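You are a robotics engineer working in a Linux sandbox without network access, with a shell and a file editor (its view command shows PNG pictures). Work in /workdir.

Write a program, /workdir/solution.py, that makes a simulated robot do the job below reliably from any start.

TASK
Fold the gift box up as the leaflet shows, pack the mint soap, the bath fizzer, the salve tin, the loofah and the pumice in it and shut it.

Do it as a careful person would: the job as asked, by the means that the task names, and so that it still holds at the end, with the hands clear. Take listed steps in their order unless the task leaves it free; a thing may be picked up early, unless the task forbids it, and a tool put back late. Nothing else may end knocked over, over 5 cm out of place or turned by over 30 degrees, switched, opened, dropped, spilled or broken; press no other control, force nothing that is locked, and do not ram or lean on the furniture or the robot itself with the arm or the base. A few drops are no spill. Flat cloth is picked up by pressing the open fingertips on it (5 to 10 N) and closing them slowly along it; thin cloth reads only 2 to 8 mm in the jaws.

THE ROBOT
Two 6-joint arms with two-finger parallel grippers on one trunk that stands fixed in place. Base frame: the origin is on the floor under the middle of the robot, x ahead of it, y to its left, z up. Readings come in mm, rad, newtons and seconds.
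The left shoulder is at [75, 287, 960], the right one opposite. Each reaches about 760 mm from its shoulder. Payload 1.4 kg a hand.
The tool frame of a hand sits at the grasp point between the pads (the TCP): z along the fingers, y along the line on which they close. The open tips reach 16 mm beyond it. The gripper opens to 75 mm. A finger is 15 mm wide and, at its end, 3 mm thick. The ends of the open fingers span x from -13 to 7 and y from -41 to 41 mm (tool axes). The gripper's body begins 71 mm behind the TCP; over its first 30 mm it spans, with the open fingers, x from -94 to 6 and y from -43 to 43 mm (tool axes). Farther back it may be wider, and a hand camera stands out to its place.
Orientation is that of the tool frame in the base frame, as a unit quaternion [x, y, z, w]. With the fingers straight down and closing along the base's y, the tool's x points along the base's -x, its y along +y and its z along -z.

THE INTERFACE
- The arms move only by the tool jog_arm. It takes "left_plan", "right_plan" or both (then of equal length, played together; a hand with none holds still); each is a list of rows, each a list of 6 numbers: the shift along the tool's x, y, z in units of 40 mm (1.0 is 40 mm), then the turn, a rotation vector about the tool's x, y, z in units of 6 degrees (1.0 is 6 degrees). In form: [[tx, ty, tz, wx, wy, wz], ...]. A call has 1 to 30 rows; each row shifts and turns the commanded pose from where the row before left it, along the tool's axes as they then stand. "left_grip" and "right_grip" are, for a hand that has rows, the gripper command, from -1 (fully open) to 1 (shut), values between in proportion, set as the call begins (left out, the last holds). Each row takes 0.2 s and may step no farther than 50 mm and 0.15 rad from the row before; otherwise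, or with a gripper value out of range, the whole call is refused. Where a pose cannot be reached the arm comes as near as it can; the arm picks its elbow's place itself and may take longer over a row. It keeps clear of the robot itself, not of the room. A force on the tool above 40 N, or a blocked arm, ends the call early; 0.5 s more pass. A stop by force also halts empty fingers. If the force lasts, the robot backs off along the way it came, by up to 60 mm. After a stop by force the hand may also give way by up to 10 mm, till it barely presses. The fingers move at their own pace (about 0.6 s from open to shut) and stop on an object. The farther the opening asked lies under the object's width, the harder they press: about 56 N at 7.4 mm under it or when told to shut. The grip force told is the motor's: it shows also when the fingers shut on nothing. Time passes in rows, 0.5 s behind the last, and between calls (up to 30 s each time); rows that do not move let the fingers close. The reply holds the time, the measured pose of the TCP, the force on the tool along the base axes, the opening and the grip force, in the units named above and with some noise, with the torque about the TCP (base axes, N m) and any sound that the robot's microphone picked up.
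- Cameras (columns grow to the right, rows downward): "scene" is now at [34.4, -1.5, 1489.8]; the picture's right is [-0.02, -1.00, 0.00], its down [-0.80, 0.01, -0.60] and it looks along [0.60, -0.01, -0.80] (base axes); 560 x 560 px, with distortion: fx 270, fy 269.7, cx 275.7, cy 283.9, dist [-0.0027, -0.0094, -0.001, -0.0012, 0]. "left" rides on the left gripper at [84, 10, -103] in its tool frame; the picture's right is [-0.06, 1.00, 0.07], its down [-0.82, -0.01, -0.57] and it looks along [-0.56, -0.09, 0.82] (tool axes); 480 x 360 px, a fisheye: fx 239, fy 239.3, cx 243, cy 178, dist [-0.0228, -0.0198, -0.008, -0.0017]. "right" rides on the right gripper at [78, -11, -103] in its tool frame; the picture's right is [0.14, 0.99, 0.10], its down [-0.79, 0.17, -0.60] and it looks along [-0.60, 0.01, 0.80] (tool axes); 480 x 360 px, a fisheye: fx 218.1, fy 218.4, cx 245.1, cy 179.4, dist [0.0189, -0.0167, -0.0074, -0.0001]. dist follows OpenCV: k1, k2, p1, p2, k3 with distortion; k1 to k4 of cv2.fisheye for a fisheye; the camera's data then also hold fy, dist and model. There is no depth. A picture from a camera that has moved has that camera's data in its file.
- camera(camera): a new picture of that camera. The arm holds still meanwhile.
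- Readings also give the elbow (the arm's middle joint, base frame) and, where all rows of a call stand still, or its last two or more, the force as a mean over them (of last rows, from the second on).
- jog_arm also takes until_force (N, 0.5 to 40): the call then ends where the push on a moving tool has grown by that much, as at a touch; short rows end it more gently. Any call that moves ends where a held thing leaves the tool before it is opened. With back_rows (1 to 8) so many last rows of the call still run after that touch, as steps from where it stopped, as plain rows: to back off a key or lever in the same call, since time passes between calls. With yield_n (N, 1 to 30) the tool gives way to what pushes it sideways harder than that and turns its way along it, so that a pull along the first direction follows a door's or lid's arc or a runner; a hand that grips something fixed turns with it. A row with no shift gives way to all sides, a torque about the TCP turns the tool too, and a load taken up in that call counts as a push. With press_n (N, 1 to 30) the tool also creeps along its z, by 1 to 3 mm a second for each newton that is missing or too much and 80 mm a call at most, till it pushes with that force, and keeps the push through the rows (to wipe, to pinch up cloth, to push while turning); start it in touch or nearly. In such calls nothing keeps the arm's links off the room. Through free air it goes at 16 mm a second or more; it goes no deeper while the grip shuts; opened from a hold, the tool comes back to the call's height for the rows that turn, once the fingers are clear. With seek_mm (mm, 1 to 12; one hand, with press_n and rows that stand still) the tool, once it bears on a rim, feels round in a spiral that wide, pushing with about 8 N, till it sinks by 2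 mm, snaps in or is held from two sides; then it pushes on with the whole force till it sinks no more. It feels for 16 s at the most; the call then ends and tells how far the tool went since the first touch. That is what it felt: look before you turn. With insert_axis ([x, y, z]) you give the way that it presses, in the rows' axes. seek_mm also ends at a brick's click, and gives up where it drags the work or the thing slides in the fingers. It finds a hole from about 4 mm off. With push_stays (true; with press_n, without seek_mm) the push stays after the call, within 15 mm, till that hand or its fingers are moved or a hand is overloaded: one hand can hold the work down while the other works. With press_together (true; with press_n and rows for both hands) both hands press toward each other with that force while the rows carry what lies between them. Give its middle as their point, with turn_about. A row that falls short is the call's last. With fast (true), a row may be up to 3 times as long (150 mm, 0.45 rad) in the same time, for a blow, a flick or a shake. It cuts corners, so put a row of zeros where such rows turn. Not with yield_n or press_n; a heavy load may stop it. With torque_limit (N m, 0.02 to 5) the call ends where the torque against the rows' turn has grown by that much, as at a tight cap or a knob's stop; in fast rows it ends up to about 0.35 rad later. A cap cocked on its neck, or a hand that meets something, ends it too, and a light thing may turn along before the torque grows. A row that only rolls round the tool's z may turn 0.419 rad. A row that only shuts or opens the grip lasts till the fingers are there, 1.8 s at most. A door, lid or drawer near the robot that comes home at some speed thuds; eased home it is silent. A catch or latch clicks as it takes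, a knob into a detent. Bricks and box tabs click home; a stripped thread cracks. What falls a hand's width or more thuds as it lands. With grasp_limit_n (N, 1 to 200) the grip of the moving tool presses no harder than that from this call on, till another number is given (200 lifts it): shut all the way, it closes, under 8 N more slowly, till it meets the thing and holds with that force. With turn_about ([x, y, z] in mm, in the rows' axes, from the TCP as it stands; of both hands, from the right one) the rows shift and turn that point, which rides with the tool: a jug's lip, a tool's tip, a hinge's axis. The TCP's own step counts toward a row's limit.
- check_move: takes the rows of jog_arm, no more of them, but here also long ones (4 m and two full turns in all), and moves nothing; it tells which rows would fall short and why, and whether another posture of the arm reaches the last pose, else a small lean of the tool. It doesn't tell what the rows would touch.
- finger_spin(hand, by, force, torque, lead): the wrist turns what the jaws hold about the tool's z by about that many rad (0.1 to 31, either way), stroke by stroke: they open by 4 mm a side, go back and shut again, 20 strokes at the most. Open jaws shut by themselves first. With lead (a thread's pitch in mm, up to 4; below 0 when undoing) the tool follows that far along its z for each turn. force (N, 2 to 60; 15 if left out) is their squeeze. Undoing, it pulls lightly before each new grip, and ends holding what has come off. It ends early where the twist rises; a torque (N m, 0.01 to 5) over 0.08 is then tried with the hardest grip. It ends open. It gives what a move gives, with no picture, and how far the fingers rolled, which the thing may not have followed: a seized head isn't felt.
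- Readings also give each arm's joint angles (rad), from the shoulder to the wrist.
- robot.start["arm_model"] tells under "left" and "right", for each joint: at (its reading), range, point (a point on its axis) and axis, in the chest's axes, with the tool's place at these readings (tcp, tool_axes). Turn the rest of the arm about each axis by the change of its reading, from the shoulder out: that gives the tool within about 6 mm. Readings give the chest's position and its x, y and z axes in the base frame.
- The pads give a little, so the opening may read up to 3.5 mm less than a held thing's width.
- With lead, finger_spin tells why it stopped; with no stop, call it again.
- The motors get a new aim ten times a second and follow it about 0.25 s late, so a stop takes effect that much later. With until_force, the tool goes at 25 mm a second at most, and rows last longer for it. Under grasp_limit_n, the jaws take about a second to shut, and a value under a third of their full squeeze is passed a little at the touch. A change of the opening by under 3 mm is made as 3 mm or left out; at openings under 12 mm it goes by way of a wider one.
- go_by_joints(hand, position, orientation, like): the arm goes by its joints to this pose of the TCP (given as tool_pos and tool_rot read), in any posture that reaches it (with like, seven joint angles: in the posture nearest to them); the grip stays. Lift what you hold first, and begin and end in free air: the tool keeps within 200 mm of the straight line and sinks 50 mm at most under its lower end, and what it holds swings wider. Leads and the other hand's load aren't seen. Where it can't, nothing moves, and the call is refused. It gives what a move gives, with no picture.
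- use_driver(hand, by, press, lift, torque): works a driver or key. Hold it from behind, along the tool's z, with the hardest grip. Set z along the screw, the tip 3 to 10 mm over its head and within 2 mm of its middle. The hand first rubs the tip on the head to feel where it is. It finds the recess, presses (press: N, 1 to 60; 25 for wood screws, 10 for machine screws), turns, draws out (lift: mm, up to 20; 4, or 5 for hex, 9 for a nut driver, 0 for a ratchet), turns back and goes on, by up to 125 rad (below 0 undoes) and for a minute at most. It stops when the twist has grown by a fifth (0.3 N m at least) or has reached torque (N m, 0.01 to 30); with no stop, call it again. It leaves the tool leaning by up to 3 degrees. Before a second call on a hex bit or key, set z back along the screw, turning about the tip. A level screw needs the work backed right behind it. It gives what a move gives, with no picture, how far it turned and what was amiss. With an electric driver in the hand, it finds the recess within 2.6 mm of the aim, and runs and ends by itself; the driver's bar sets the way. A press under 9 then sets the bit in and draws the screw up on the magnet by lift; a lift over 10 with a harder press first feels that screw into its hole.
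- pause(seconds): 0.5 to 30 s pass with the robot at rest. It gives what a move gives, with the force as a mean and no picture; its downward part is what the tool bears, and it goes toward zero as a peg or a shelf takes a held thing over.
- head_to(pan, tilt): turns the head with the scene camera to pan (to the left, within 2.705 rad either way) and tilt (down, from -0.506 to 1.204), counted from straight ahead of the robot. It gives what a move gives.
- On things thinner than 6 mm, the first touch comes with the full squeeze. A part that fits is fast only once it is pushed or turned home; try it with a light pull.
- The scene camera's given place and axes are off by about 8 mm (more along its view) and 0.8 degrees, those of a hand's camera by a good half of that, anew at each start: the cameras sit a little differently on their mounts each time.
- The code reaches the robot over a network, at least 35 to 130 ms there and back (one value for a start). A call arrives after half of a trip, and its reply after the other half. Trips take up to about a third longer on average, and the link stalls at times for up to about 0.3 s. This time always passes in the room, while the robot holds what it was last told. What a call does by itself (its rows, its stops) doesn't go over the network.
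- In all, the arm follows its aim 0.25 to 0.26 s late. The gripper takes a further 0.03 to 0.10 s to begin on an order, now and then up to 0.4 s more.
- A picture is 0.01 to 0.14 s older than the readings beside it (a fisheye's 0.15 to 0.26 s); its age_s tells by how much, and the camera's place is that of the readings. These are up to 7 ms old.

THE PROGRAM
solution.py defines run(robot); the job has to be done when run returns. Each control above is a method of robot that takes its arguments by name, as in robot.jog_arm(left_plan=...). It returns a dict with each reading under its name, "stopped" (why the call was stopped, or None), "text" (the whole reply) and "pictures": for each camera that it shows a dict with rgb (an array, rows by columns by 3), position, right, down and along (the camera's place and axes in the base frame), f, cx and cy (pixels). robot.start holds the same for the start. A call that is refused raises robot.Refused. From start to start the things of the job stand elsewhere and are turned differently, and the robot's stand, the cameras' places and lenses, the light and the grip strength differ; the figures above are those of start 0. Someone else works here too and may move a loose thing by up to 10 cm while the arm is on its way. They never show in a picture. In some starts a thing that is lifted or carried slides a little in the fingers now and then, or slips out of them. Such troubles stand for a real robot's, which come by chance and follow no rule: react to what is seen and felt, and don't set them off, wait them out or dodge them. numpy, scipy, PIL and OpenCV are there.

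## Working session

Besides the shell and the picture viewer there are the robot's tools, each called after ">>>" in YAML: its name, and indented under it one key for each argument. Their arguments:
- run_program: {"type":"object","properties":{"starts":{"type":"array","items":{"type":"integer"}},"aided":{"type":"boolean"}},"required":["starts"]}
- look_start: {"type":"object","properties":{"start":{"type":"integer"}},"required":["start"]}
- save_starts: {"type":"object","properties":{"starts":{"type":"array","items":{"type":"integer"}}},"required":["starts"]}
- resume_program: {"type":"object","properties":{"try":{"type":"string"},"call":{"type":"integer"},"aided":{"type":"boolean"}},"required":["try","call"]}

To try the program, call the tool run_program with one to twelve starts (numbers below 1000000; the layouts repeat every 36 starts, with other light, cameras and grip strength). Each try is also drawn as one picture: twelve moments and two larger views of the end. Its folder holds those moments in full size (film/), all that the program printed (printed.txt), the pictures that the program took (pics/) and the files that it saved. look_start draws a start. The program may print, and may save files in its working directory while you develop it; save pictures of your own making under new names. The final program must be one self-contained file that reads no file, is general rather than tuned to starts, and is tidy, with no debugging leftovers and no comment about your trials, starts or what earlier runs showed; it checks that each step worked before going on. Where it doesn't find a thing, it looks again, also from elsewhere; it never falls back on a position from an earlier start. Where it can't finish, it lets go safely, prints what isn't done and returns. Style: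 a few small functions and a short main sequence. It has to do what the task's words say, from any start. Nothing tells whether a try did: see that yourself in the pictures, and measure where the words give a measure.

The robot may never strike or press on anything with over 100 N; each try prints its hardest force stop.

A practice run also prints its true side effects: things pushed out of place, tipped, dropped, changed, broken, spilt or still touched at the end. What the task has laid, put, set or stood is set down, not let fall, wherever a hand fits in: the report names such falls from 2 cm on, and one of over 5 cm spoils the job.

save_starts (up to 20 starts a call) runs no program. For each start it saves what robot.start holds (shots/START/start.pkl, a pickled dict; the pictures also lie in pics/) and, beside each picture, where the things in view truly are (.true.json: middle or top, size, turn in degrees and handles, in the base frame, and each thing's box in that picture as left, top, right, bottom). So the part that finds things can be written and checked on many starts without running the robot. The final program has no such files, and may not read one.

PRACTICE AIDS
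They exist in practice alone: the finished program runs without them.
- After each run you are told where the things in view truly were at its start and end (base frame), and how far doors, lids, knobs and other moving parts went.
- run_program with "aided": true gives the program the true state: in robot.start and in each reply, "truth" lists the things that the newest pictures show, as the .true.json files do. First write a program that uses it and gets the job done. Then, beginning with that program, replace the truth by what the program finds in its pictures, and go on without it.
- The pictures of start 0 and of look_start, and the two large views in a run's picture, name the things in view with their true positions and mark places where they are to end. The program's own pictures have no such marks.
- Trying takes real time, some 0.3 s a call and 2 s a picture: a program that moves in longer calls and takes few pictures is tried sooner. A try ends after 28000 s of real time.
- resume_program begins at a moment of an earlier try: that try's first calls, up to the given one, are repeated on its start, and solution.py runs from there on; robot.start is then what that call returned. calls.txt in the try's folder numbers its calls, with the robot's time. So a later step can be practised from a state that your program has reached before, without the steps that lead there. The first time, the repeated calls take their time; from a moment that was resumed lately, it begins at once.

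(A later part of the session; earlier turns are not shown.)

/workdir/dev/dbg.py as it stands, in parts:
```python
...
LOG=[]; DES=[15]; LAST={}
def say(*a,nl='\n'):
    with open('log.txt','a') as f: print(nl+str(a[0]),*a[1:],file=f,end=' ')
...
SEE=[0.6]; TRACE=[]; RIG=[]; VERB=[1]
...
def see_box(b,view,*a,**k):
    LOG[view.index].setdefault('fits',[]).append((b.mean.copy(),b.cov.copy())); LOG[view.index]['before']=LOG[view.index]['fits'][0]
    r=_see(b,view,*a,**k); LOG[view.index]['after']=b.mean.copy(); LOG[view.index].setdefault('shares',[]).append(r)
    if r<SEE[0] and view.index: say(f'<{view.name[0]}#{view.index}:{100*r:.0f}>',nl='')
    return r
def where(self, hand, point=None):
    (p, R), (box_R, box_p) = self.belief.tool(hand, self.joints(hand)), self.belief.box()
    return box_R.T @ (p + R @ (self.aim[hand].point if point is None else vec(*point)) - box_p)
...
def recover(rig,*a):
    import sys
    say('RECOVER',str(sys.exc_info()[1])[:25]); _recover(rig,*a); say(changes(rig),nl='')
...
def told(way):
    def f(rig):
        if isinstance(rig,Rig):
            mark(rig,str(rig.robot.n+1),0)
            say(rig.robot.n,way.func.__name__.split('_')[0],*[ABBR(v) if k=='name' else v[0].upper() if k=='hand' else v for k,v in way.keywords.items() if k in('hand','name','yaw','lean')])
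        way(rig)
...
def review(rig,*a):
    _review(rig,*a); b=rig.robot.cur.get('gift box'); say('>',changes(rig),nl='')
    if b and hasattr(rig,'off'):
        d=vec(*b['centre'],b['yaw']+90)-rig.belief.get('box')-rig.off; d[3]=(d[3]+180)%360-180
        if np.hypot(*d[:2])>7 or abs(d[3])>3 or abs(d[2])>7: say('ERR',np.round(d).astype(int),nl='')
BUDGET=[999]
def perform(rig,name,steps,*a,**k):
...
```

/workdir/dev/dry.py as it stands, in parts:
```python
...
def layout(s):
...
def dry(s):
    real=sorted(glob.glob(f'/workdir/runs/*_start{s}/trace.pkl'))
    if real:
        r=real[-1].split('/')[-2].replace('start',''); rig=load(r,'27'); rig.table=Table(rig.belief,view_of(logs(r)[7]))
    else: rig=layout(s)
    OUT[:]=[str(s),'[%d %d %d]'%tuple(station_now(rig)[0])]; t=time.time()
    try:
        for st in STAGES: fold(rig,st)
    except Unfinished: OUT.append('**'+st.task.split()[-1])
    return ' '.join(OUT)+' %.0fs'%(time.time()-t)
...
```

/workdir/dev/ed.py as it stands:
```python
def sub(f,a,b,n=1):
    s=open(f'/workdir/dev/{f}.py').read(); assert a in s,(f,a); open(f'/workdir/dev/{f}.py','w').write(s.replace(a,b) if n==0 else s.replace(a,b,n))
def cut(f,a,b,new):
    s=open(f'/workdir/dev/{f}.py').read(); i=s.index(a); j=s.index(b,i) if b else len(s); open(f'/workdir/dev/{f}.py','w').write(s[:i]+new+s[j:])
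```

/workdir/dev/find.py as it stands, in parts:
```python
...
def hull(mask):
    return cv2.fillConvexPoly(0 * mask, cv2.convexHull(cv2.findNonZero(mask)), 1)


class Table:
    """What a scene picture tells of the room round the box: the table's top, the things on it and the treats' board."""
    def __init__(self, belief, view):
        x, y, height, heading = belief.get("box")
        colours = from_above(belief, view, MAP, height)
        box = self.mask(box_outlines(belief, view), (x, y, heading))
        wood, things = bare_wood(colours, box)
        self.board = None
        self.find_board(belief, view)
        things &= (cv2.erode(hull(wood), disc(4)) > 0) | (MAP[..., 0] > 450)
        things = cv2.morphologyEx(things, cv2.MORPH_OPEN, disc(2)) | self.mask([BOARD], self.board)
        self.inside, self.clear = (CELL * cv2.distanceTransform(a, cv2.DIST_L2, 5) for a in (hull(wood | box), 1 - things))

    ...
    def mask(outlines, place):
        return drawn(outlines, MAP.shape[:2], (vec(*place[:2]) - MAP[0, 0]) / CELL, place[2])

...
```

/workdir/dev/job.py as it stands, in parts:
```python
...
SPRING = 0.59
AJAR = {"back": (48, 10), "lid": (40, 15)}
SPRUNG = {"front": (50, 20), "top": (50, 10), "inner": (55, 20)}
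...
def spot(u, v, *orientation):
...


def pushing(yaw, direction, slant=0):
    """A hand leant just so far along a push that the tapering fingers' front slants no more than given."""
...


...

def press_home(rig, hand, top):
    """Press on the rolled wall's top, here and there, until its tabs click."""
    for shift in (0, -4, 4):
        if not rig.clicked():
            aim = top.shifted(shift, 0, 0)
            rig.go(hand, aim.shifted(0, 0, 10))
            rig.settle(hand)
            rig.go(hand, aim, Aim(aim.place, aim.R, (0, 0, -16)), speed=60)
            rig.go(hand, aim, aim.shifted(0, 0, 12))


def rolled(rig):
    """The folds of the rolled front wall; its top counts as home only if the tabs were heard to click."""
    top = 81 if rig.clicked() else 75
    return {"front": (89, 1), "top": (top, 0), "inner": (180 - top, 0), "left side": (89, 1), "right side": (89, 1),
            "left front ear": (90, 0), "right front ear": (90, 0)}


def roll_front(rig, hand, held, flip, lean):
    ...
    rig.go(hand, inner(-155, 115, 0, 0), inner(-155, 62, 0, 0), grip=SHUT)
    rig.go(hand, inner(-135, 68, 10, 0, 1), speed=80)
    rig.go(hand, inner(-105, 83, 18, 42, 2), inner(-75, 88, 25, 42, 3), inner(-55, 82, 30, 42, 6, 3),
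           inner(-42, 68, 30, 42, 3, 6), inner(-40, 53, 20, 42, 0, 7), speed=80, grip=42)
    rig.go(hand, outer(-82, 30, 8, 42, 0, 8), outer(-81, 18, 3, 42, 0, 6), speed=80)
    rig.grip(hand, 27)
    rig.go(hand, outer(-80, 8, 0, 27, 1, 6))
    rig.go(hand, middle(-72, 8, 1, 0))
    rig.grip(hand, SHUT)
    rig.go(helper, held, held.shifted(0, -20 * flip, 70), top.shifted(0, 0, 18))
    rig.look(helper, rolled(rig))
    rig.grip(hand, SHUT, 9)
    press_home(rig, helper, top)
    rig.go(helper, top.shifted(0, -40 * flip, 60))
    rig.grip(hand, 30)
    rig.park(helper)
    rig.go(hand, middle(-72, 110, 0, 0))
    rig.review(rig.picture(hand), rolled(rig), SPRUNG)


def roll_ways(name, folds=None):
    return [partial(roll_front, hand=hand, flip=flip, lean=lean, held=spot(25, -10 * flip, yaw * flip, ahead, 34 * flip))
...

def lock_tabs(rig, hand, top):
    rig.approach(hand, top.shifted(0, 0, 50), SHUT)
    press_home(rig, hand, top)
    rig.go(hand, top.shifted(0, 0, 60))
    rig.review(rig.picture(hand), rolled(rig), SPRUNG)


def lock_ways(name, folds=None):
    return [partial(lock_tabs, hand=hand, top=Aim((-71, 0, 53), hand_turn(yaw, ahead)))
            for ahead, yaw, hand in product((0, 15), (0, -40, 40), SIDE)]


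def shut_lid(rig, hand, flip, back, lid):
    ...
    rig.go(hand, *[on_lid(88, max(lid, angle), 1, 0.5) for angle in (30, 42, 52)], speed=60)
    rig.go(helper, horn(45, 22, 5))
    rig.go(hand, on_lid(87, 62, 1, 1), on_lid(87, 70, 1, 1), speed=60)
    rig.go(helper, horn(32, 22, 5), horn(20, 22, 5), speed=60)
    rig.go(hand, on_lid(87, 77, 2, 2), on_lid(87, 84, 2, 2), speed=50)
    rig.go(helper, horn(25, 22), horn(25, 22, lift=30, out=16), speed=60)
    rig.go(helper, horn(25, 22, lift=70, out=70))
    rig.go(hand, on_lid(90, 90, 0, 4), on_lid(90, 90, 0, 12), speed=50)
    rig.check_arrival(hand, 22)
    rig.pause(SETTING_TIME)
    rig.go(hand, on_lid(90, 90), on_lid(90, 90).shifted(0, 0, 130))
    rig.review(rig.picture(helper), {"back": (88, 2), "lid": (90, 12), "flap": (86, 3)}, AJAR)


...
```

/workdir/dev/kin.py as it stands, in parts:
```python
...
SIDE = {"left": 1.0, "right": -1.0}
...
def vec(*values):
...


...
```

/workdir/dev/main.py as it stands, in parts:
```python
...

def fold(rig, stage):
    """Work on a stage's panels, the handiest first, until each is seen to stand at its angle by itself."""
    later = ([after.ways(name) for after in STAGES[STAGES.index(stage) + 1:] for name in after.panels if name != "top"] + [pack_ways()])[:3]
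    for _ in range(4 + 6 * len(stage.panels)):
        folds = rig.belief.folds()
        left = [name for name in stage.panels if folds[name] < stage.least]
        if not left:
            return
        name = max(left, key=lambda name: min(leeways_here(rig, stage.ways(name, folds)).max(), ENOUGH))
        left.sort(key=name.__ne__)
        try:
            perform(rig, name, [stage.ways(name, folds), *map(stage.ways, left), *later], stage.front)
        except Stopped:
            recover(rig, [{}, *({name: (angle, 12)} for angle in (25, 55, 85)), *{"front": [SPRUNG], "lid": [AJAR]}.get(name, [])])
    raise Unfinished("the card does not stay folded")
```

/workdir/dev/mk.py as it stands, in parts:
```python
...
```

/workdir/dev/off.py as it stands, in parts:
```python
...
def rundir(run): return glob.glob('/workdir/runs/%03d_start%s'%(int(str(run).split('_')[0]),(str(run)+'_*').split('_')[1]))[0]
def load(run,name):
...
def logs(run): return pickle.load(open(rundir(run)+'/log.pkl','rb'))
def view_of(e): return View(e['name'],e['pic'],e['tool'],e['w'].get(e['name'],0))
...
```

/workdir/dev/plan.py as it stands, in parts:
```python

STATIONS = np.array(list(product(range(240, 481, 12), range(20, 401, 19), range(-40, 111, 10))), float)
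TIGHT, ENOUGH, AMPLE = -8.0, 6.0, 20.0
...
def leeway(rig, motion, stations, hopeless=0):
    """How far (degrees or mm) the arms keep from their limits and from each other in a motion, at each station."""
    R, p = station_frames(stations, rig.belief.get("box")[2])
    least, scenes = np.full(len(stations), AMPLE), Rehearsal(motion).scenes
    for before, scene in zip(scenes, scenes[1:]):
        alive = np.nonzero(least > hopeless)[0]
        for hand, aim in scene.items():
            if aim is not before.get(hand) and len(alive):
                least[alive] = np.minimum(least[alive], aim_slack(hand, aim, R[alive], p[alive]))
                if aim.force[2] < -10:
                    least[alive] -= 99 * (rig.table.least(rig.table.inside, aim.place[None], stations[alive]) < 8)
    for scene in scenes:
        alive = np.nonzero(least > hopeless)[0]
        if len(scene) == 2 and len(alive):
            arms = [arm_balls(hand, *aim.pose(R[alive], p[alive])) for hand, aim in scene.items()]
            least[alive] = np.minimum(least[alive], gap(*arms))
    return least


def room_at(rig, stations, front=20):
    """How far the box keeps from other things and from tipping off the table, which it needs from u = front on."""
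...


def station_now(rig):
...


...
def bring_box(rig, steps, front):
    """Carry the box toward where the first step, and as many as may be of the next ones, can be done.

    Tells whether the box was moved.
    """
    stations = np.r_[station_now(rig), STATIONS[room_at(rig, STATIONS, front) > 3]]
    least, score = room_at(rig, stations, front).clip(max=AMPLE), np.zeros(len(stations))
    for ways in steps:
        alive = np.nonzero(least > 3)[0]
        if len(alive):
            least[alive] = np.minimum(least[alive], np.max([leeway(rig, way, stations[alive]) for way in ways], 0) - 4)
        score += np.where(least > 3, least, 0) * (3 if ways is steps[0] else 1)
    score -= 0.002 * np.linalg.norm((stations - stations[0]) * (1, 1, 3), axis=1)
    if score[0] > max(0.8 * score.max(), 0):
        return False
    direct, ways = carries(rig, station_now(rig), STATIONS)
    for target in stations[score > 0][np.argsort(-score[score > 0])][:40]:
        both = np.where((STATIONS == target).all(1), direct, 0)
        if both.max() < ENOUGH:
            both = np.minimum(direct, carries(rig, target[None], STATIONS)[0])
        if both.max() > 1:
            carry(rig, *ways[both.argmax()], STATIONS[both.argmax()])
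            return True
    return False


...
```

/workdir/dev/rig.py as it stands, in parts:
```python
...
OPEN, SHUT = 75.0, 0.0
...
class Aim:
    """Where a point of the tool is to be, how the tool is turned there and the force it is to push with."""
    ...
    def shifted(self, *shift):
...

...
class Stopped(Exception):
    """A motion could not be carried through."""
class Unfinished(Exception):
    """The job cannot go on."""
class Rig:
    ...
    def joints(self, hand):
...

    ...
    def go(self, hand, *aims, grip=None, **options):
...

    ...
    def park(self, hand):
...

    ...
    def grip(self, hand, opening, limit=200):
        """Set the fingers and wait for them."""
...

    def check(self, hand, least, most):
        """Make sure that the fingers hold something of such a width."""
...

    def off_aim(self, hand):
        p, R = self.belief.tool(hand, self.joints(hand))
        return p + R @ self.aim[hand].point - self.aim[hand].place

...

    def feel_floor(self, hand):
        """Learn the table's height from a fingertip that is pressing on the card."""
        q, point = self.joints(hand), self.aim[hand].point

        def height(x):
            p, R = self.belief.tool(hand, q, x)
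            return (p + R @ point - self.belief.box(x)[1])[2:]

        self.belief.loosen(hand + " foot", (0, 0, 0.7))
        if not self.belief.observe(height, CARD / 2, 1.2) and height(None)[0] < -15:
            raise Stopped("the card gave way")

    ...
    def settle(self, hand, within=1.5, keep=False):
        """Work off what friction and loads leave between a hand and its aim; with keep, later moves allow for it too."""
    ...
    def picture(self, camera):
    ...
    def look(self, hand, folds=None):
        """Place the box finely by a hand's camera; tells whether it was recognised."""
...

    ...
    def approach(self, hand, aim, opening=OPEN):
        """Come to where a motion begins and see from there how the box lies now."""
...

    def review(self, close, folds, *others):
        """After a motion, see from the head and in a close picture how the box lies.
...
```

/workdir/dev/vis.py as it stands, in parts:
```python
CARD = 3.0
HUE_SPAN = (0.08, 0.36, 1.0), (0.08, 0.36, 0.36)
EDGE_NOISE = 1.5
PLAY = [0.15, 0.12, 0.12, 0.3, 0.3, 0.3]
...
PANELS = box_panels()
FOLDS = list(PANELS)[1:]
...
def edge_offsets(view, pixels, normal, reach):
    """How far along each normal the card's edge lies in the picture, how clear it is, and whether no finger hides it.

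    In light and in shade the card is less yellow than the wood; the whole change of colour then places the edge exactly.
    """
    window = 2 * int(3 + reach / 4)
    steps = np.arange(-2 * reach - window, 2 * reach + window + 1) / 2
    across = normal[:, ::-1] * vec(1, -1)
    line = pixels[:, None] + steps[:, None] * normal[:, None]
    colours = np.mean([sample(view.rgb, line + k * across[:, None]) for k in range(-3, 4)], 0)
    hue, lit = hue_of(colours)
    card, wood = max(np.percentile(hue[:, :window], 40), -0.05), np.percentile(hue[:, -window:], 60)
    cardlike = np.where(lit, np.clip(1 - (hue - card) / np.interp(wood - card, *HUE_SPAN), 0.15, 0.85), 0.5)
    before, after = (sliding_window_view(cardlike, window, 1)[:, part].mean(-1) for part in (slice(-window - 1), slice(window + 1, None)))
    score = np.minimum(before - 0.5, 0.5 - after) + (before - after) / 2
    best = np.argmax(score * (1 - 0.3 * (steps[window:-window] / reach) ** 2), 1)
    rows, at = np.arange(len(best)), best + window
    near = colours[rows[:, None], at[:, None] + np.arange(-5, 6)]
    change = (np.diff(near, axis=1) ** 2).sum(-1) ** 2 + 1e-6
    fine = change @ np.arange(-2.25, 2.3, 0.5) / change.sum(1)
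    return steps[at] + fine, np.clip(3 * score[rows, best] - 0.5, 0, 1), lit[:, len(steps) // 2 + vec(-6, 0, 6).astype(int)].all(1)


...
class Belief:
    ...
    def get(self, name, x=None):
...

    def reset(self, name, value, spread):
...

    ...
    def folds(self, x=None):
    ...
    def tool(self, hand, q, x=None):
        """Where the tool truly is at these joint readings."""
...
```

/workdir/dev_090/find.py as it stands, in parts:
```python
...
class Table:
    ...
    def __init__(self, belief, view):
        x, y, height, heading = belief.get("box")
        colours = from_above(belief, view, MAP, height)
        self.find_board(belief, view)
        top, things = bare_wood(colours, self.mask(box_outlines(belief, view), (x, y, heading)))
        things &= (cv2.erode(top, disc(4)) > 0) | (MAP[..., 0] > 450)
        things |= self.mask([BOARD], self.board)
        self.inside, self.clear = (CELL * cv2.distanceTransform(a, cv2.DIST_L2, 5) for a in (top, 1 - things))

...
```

```bash
cd /workdir; python3 - <<'E'
exec(open('dev/ed.py').read())
sub('vis','HUE_SPAN = (0.08, 0.36, 1.0), (0.08, 0.36, 0.36)\n','')
sub('vis','''    cardlike = np.where(lit, np.clip(1 - (hue - card) / np.interp(wood - card, *HUE_SPAN), 0.15, 0.85), 0.5)''','''    contrast = np.interp(wood - card, (0.08, 0.36, 1.0), (0.08, 0.36, 0.66))
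    cardlike = np.where(lit, np.clip(1 - (hue - card) / contrast, 0.15, 0.85), 0.5)''')
sub('find','''(hull(wood | box), 1 - things))''','''(top, 1 - things))''')
sub('find','''        self.inside, self.clear =''','''        top = hull(wood | self.mask([vec(*PANELS["floor"][3])], (x, y, heading)))
        self.inside, self.clear =''')
sub('plan','range(-40, 111, 10))','(*range(-40, 111, 10), 25, 35, 45))')
sub('plan','stations[alive]) < 8)','stations[alive]) < 4)')
cut('plan','    stations = np.r_[station_now(rig)','    score -= 0.002','''    stations = np.r_[station_now(rig), STATIONS[room_at(rig, STATIONS, front) > 0]]
    least, score = room_at(rig, stations, front).clip(max=AMPLE), np.zeros(len(stations))
    least = np.where(least > 0, least + 4, 0)
    for ways in steps:
        first = ways is steps[0]
        alive = np.nonzero(least > (0 if first else ENOUGH + 1))[0]
        if len(alive):
            least[alive] = np.minimum(least[alive], np.max([leeway(rig, way, stations[alive]) for way in ways], 0))
        score += 3 * least.clip(min=0) if first else np.where(least > ENOUGH + 1, least - 4, 0)
''')
sub('plan','if score[0] > max(0.8 * score.max(), 0):','if score[0] > max(0.8 * score.max() - 4, 0):')
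cut('rig','    def off_aim','    def feel_floor','''    def arrived(self, hand, within):
        p, R = self.belief.tool(hand, self.joints(hand))
        return np.linalg.norm(p + R @ self.aim[hand].point - self.aim[hand].place) < within

    def check_arrival(self, hand, within):
        """Make sure that a hand was neither held up nor met with nothing."""
        if not self.arrived(hand, within):
            raise Stopped("the hand is not where it should be")

''')
cut('job','def press_home','def rolled','''def press_top(rig, hand, top):
    """Feel about for the rolled wall's top and keep pressing on it."""
    for shift in (0, -4, 4, -8):
        aim = top.shifted(shift, 0, 0)
        rig.go(hand, aim.shifted(0, 0, 10))
        rig.settle(hand)
        rig.go(hand, aim, Aim(aim.place, aim.R, (0, 0, -16)), speed=60)
        if rig.arrived(hand, 12):
            return
        rig.go(hand, aim, aim.shifted(0, 0, 12))


''')
cut('job','''    rig.grip(hand, SHUT)
    rig.go(helper, held''','    rig.park(helper)','''    rig.grip(hand, SHUT)
    rig.check(hand, 5.5, 20)
    rig.go(helper, held, held.shifted(0, -20 * flip, 70), top.shifted(0, 0, 18))
    rig.look(helper, rolled(rig))
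    rig.grip(hand, SHUT, 9)
    press_top(rig, helper, top)
    rig.grip(hand, 30)
    rig.go(helper, top, top.shifted(0, -40 * flip, 60))
''')
sub('job','''    rig.review(rig.picture(hand), rolled(rig), SPRUNG)


def roll_ways''','''    rig.review(rig.picture(hand), rolled(rig))


def roll_ways''')
cut('job','def lock_tabs','def lock_ways','''def lock_tabs(rig, hand, top):
    """Press the tabs home; if no top is felt, the wall may have sprung open."""
    rig.approach(hand, top.shifted(0, 0, 50), SHUT)
    press_top(rig, hand, top)
    others = [] if rig.pushing(hand) else [SPRUNG]
    rig.go(hand, top, top.shifted(0, 0, 60))
    rig.review(rig.picture(hand), rolled(rig), *others)


''')
sub('job','    others = [] if rig.pushing(hand) else [SPRUNG]\n','')
sub('job','''    press_top(rig, hand, top)
    rig.go(hand, top, top''','''    others = [] if press_top(rig, hand, top) else [SPRUNG]
    rig.go(hand, top, top''')
sub('job','''keep pressing on it."""''','''keep pressing on it; tells whether it was found."""')
sub('job','''            return
        rig.go(hand, aim, aim.shifted(0, 0, 12))
''','''            return True
        rig.go(hand, aim, aim.shifted(0, 0, 12))
    return False
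''')
sub('plan','    rig.heard = ""\n','')
sub('plan','''    def __getattr__(self, _):''','''    def arrived(self, *_):
        return True

    def __getattr__(self, _):''')
sub('job','SPRUNG = {"front": (50, 20), "top": (50, 10), "inner": (55, 20)}','SPRUNG = {"front": (45, 10), "top": (50, 6), "inner": (50, 15)}')
sub('main','''*{"front": [SPRUNG], "lid": [AJAR]}.get(name, [])])''','''*{"front": [SPRUNG], "lid": [AJAR]}.get(name, [])]
                    if name != "top" and not (name == "front" and rig.belief.folds()["inner"] > 90) else [{}])''')
sub('dbg',"k in('hand','name','yaw','lean')","k in('hand','name','yaw','lean') and (v!=0 or k=='yaw')")
sub('dbg',"np.hypot(*d[:2])>7","np.hypot(*d[:2])>7+0*0"); sub('dbg',"say('ERR',np.round(d).astype(int),nl='')","say('ERR',np.round(d).astype(int),nl='')\n        rig.off=rig.off+0.4*d")
sub('dbg',"if r<SEE[0] and view.index:","if r<SEE[0] and view.index and len(LOG[view.index]['shares'])==1:")
E
OMP_NUM_THREADS=1 python3 dev/dry.py 9 5 | cut -c1-330;  OMP_NUM_THREADS=1 timeout 540 python3 dev/dry.py
```

```text
9 [431 202 49] lils scls lirs [360 248 -10] scrs bels bers tulfe tulbe [396 153 20] turfe [336 381 40] turbe [408 248 10] tif rof [252 267 -10] lirw lilw sclw belw scrw berw lif [336 248 90] scf bef tib shl 21s
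5 [275 277 86] lirs scrs [240 248 20] [300 324 -30] lils scls bels [240 210 20] [300 305 50] bers turbe [384 381 60] tulbe [300 305 100] turfe [264 210 0] [300 362 -40] tulfe tif **over 24s
carries [6, 8] time 24  File "<stdin>", line 88
    sub('main','''*{"front": [SPRUNG], "lid": [AJAR]}.get(name, [])])''','''*{"front": [SPRUNG], "lid": [AJAR]}.get(name, [])]
                                                                   ^
SyntaxError: closing parenthesis ']' does not match opening parenthesis '(' on line 75
multiprocessing.pool.RemoteTraceback: 
"""
Traceback (most recent call last):
  File "/workdir/dev/dry.py", line 26, in dry
    r=real[-1].split('/')[-2].replace('start',''); rig=load(r,'27'); rig.table=Table(rig.belief,view_of(logs(r)[7]))
                                                       ~~~~^^^^^^^^
  File "<string>", line 12, in load
FileNotFoundError: [Errno 2] No such file or directory: '/workdir/runs/008_start1/marks.pkl'
"""

The above exception was the direct cause of the following exception:

Traceback (most recent call last):
  File "/workdir/dev/dry.py", line 35, in <module>
    with Pool(2) as p: R=p.map(dry,[int(a) for a in sys.argv[1:]] or range(36),1)
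                         ~~~~~^^^^^^^^^^^^^^^^^^^^^^^^^^^^^^^^^^^^^^^^^^^^^^^^^^^
FileNotFoundError: [Errno 2] No such file or directory: '/workdir/runs/008_start1/marks.pkl'
```

```bash
cd /workdir; python3 - <<'E'
exec(open('dev/ed.py').read())
sub('vis','HUE_SPAN = (0.08, 0.36, 1.0), (0.08, 0.36, 0.36)\n','')
sub('vis','''    cardlike = np.where(lit, np.clip(1 - (hue - card) / np.interp(wood - card, *HUE_SPAN), 0.15, 0.85), 0.5)''','''    contrast = np.interp(wood - card, (0.08, 0.36, 1.0), (0.08, 0.36, 0.66))
    cardlike = np.where(lit, np.clip(1 - (hue - card) / contrast, 0.15, 0.85), 0.5)''')
sub('find','(hull(wood | box), 1 - things))','(top, 1 - things))')
sub('find','        self.inside, self.clear =','''        top = hull(wood | self.mask([vec(*PANELS["floor"][3])], (x, y, heading)))
        self.inside, self.clear =''')
sub('plan','range(-40, 111, 10))','(*range(-40, 111, 10), 25, 35, 45))')
sub('plan','stations[alive]) < 8)','stations[alive]) < 4)')
cut('plan','    stations = np.r_[station_now(rig)','    score -= 0.002','''    stations = np.r_[station_now(rig), STATIONS[room_at(rig, STATIONS, front) > 0]]
    room, score = room_at(rig, stations, front), np.zeros(len(stations))
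    least = np.where(room > 0, room + 4, 0).clip(max=AMPLE)
    for ways in steps:
        first = ways is steps[0]
        alive = np.nonzero(least > (0 if first else ENOUGH + 1))[0]
        if len(alive):
            least[alive] = np.minimum(least[alive], np.max([leeway(rig, way, stations[alive]) for way in ways], 0))
        score += 3 * least.clip(min=0) if first else np.where(least > ENOUGH + 1, least - 4, 0)
''')
sub('plan','if score[0] > max(0.8 * score.max(), 0):','if score[0] > max(0.8 * score.max() - 4, 0):')
cut('rig','    def off_aim','    def feel_floor','''    def arrived(self, hand, within):
        p, R = self.belief.tool(hand, self.joints(hand))
        return np.linalg.norm(p + R @ self.aim[hand].point - self.aim[hand].place) < within

''')
sub('job','    rig.check_arrival(hand, 22)\n','''    if not rig.arrived(hand, 22):
        raise Stopped("the lid does not go down")
''')
cut('job','def press_home','def rolled','''def press_top(rig, hand, top):
    """Feel about for the rolled wall's top and keep pressing on it; tells whether it was found."""
    for shift in (0, -4, 4, -8):
        aim = top.shifted(shift, 0, 0)
        rig.go(hand, aim.shifted(0, 0, 10))
        rig.settle(hand)
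        rig.go(hand, aim, Aim(aim.place, aim.R, (0, 0, -16)), speed=60)
        if rig.arrived(hand, 12):
            return True
        rig.go(hand, aim, aim.shifted(0, 0, 12))
    return False


''')
cut('job','''    rig.grip(hand, SHUT)
    rig.go(helper, held''','    rig.park(helper)','''    rig.grip(hand, SHUT)
    rig.check(hand, 5.5, 20)
    rig.go(helper, held, held.shifted(0, -20 * flip, 70), top.shifted(0, 0, 18))
    rig.look(helper, rolled(rig))
    rig.grip(hand, SHUT, 9)
    press_top(rig, helper, top)
    rig.grip(hand, 30)
    rig.go(helper, top, top.shifted(0, -40 * flip, 60))
''')
sub('job','rolled(rig), SPRUNG)\n\n\ndef roll_ways','rolled(rig))\n\n\ndef roll_ways')
cut('job','def lock_tabs','def lock_ways','''def lock_tabs(rig, hand, top):
    """Press the tabs home; if no top is felt, the wall may have sprung open."""
    rig.approach(hand, top.shifted(0, 0, 50), SHUT)
    others = [] if press_top(rig, hand, top) else [SPRUNG]
    rig.go(hand, top, top.shifted(0, 0, 60))
    rig.review(rig.picture(hand), rolled(rig), *others)


''')
sub('plan','    rig.heard = ""\n','')
sub('plan','    def __getattr__(self, _):','''    def arrived(self, *_):
        return True

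    def __getattr__(self, _):''')
sub('job','SPRUNG = {"front": (50, 20), "top": (50, 10), "inner": (55, 20)}','SPRUNG = {"front": (45, 10), "top": (50, 6), "inner": (50, 15)}')
cut('main','            recover(rig, [{}','    raise Unfinished("the card','            recover(rig, outcomes_of_stop(name, rig.belief.folds()))\n')
sub('main','def fold(rig','''def outcomes_of_stop(name, folds):
    """How the box may be folded after the work on a panel was broken off."""
    if name in ("front", "top") and folds["inner"] > 90:
        return [{}]
    return [{}, *({name: (angle, 12)} for angle in (25, 55, 85)), *{"front": [SPRUNG], "lid": [AJAR, CLOSED]}.get(name, [])]


def fold(rig''')
sub('job','{"back": (88, 2), "lid": (90, 12), "flap": (86, 3)}, AJAR','CLOSED, AJAR')
sub('job','AJAR = {','CLOSED = {"back": (88, 1), "lid": (93, 6), "flap": (86, 2)}\nAJAR = {')
sub('dbg',"k in('hand','name','yaw','lean')","k in('hand','name','yaw','lean') and (v!=0 or k=='yaw')")
sub('dbg',"say('ERR',np.round(d).astype(int),nl='')","say('ERR',np.round(d).astype(int),nl='')\n        rig.off=rig.off+0.4*d")
sub('dbg',"if r<SEE[0] and view.index:","if r<SEE[0] and view.index and len(LOG[view.index]['shares'])==1:")
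sub('dry',"/trace.pkl'))\n","/trace.pkl')); real=[r for r in real if r>'/workdir/runs/091' and logs(r.split('/')[-2].replace('start',''))[0]['n']<9]\n")
sub('dry',"rig=load(r,'27')","rig=load(r,next(iter(pickle.load(open(rundir(r)+'/marks.pkl','rb')))))")
E
OMP_NUM_THREADS=1 timeout 570 python3 dev/dry.py 2>&1 | tail -12; grep '^[59] ' /tmp/dry.txt | cut -c1-330
```

```text
9 [431 202 49] lils scls lirs [360 248 -10] scrs bels bers tulfe tulbe [396 153 20] turfe [336 381 40] turbe [408 248 10] tif rof [252 267 -10] lirw lilw sclw belw scrw berw lif [336 248 90] scf bef tib shl 21s
5 [275 277 86] lirs scrs [240 248 20] [300 324 -30] lils scls bels [240 210 20] [300 305 50] bers turbe [384 381 60] tulbe [300 305 100] turfe [264 210 0] [300 362 -40] tulfe tif **over 24s
```

```bash
cd /workdir; OMP_NUM_THREADS=1 python3 dev/dry.py 9 5 | cut -c1-360; (OMP_NUM_THREADS=1 nice python3 dev/dry.py > /tmp/dry_all.txt 2>&1 &) ; python3 dev/mk.py e1
```

```text
9 [431 202 49] lils scls lirs [360 248 -10] scrs bels bers tulfe tulbe [384 172 25] turfe **ears 17s
5 [275 277 86] lirs scrs [240 248 20] [300 324 -30] lils scls bels [240 210 20] [300 286 45] bers turbe [252 248 10] tulbe [300 305 100] turfe [264 210 0] [300 362 -40] tulfe tif **over 28s
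carries [2, 8] time 28
```

```bash
cd /workdir; cat > /tmp/t.py <<'E'
exec(open('/workdir/dev/dry.py').read().split("if __name__")[0])
def show(tag,st,m): print(tag,' '.join('%d:%d-%d/%d-%d'%(h,*np.c_[st[k].min(0),st[k].max(0)][:2].ravel()) for h in range(-40,111,10) if (k:=m&(st[:,2]==h)).any()))
def only(way,hand):
    class F:
        def __init__(s,r): s.r=r
        def __getattr__(s,k): return lambda h=None,*a,**kw: getattr(s.r,k)(h,*a,**kw) if h==hand else None
    return lambda r: way(F(r))
rig=load('93_9','27'); rig.table=Table(rig.belief,view_of(logs('93_9')[7]))
for n in FOLDS:
    if 'side' in n or 'ear' in n and n!='right back ear': rig.belief.reset(n,88,0)
st=STATIONS[room_at(rig,STATIONS,-20)>4]; rng=np.random.default_rng(0)
for hand in SIDE:
    for yaw in (0,25,50,85,-25):
        w=partial(tuck_ear,hand=hand,name='right back ear',angle=-14,yaw=yaw); l=leeway(rig,only(partial(w,held=spot(0,0)),hand),st); s2=st[l>8]
        if len(s2) and yaw in(0,50,-25):
            res=[]
            for _ in range(120):
                h=(rng.choice([-100,-50,-20,0,150,200]),rng.choice([-60,-30,0,30,60]),rng.integers(-9,10)*10,rng.integers(-1,5)*9,rng.integers(-4,5)*9)
                if np.hypot(*h[3:])<42: l=leeway(rig,partial(w,held=spot(*h)),s2[::max(1,len(s2)//150)]); res.append(((l>7).sum(),[int(x) for x in h],s2[::max(1,len(s2)//150)][l.argmax()].astype(int).tolist()))
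            print(hand,yaw,len(s2),[(int(a),b,c) for a,b,c in sorted(res)[::-1][:3]])
rig=layout(5)
for n in FOLDS:
    if 'side' in n or 'ear' in n: rig.belief.reset(n,88,0)
rig.belief.reset('front',20,0); st=STATIONS[room_at(rig,STATIONS,-72)>0]
for lean in (10,22,33,40):
    for hand,flip in SIDE.items():
        show(f'{hand}{lean}',st,leeway(rig,only(partial(roll_front,hand=hand,flip=flip,lean=lean,held=spot(0,0)),hand),st)>3)
E
OMP_NUM_THREADS=1 python3 /tmp/t.py
```

```text
left 0 222 [(0, [200, 60, -40, -9, 9], [348, 324, -40]), (0, [200, 60, -70, 27, -9], [348, 324, -40]), (0, [200, 60, -80, 18, 27], [324, 229, 0])]
left 50 338 [(0, [200, 60, -40, 18, 27], [312, 191, 0]), (0, [200, 60, -80, 0, 18], [312, 191, 0]), (0, [200, 60, -80, -9, 18], [312, 191, 0])]
left -25 103 [(0, [200, 60, 90, -9, -9], [336, 267, -20]), (0, [200, 60, 70, 0, 0], [348, 286, -30]), (0, [200, 60, 10, -9, -9], [384, 305, -40])]
left10 60:408-468/343-400 70:408-480/286-400 80:396-480/248-400 90:372-480/248-400 100:348-480/210-400 110:324-480/248-400
right10 
left22 110:456-480/191-400
right22 50:300-300/248-248
left33 110:468-480/153-400
right33 40:312-312/248-267 50:288-312/248-267
left40 110:468-480/153-400
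right40 40:300-312/248-305 50:276-312/248-286
```

```bash
cd /workdir; cat /tmp/dry_all.txt | tail -50; ps aux | grep dry | head; wc -l dev/*.py
```

```text
agent    12279  0.0  0.0   4320  2672 ?        S    02:36   0:00 grep dry
   119 dev/dbg.py
    40 dev/dry.py
    11 dev/e1.py
    17 dev/e2.py
     4 dev/ed.py
    42 dev/ev.py
    15 dev/feas.py
   216 dev/find.py
   286 dev/job.py
   124 dev/kin.py
    61 dev/main.py
     7 dev/mk.py
    15 dev/mont.py
    30 dev/off.py
   160 dev/pack.py
   186 dev/plan.py
    43 dev/replay.py
   292 dev/rig.py
     9 dev/shares.py
     8 dev/tab.py
    14 dev/tops.py
   331 dev/vis.py
  2030 total
```

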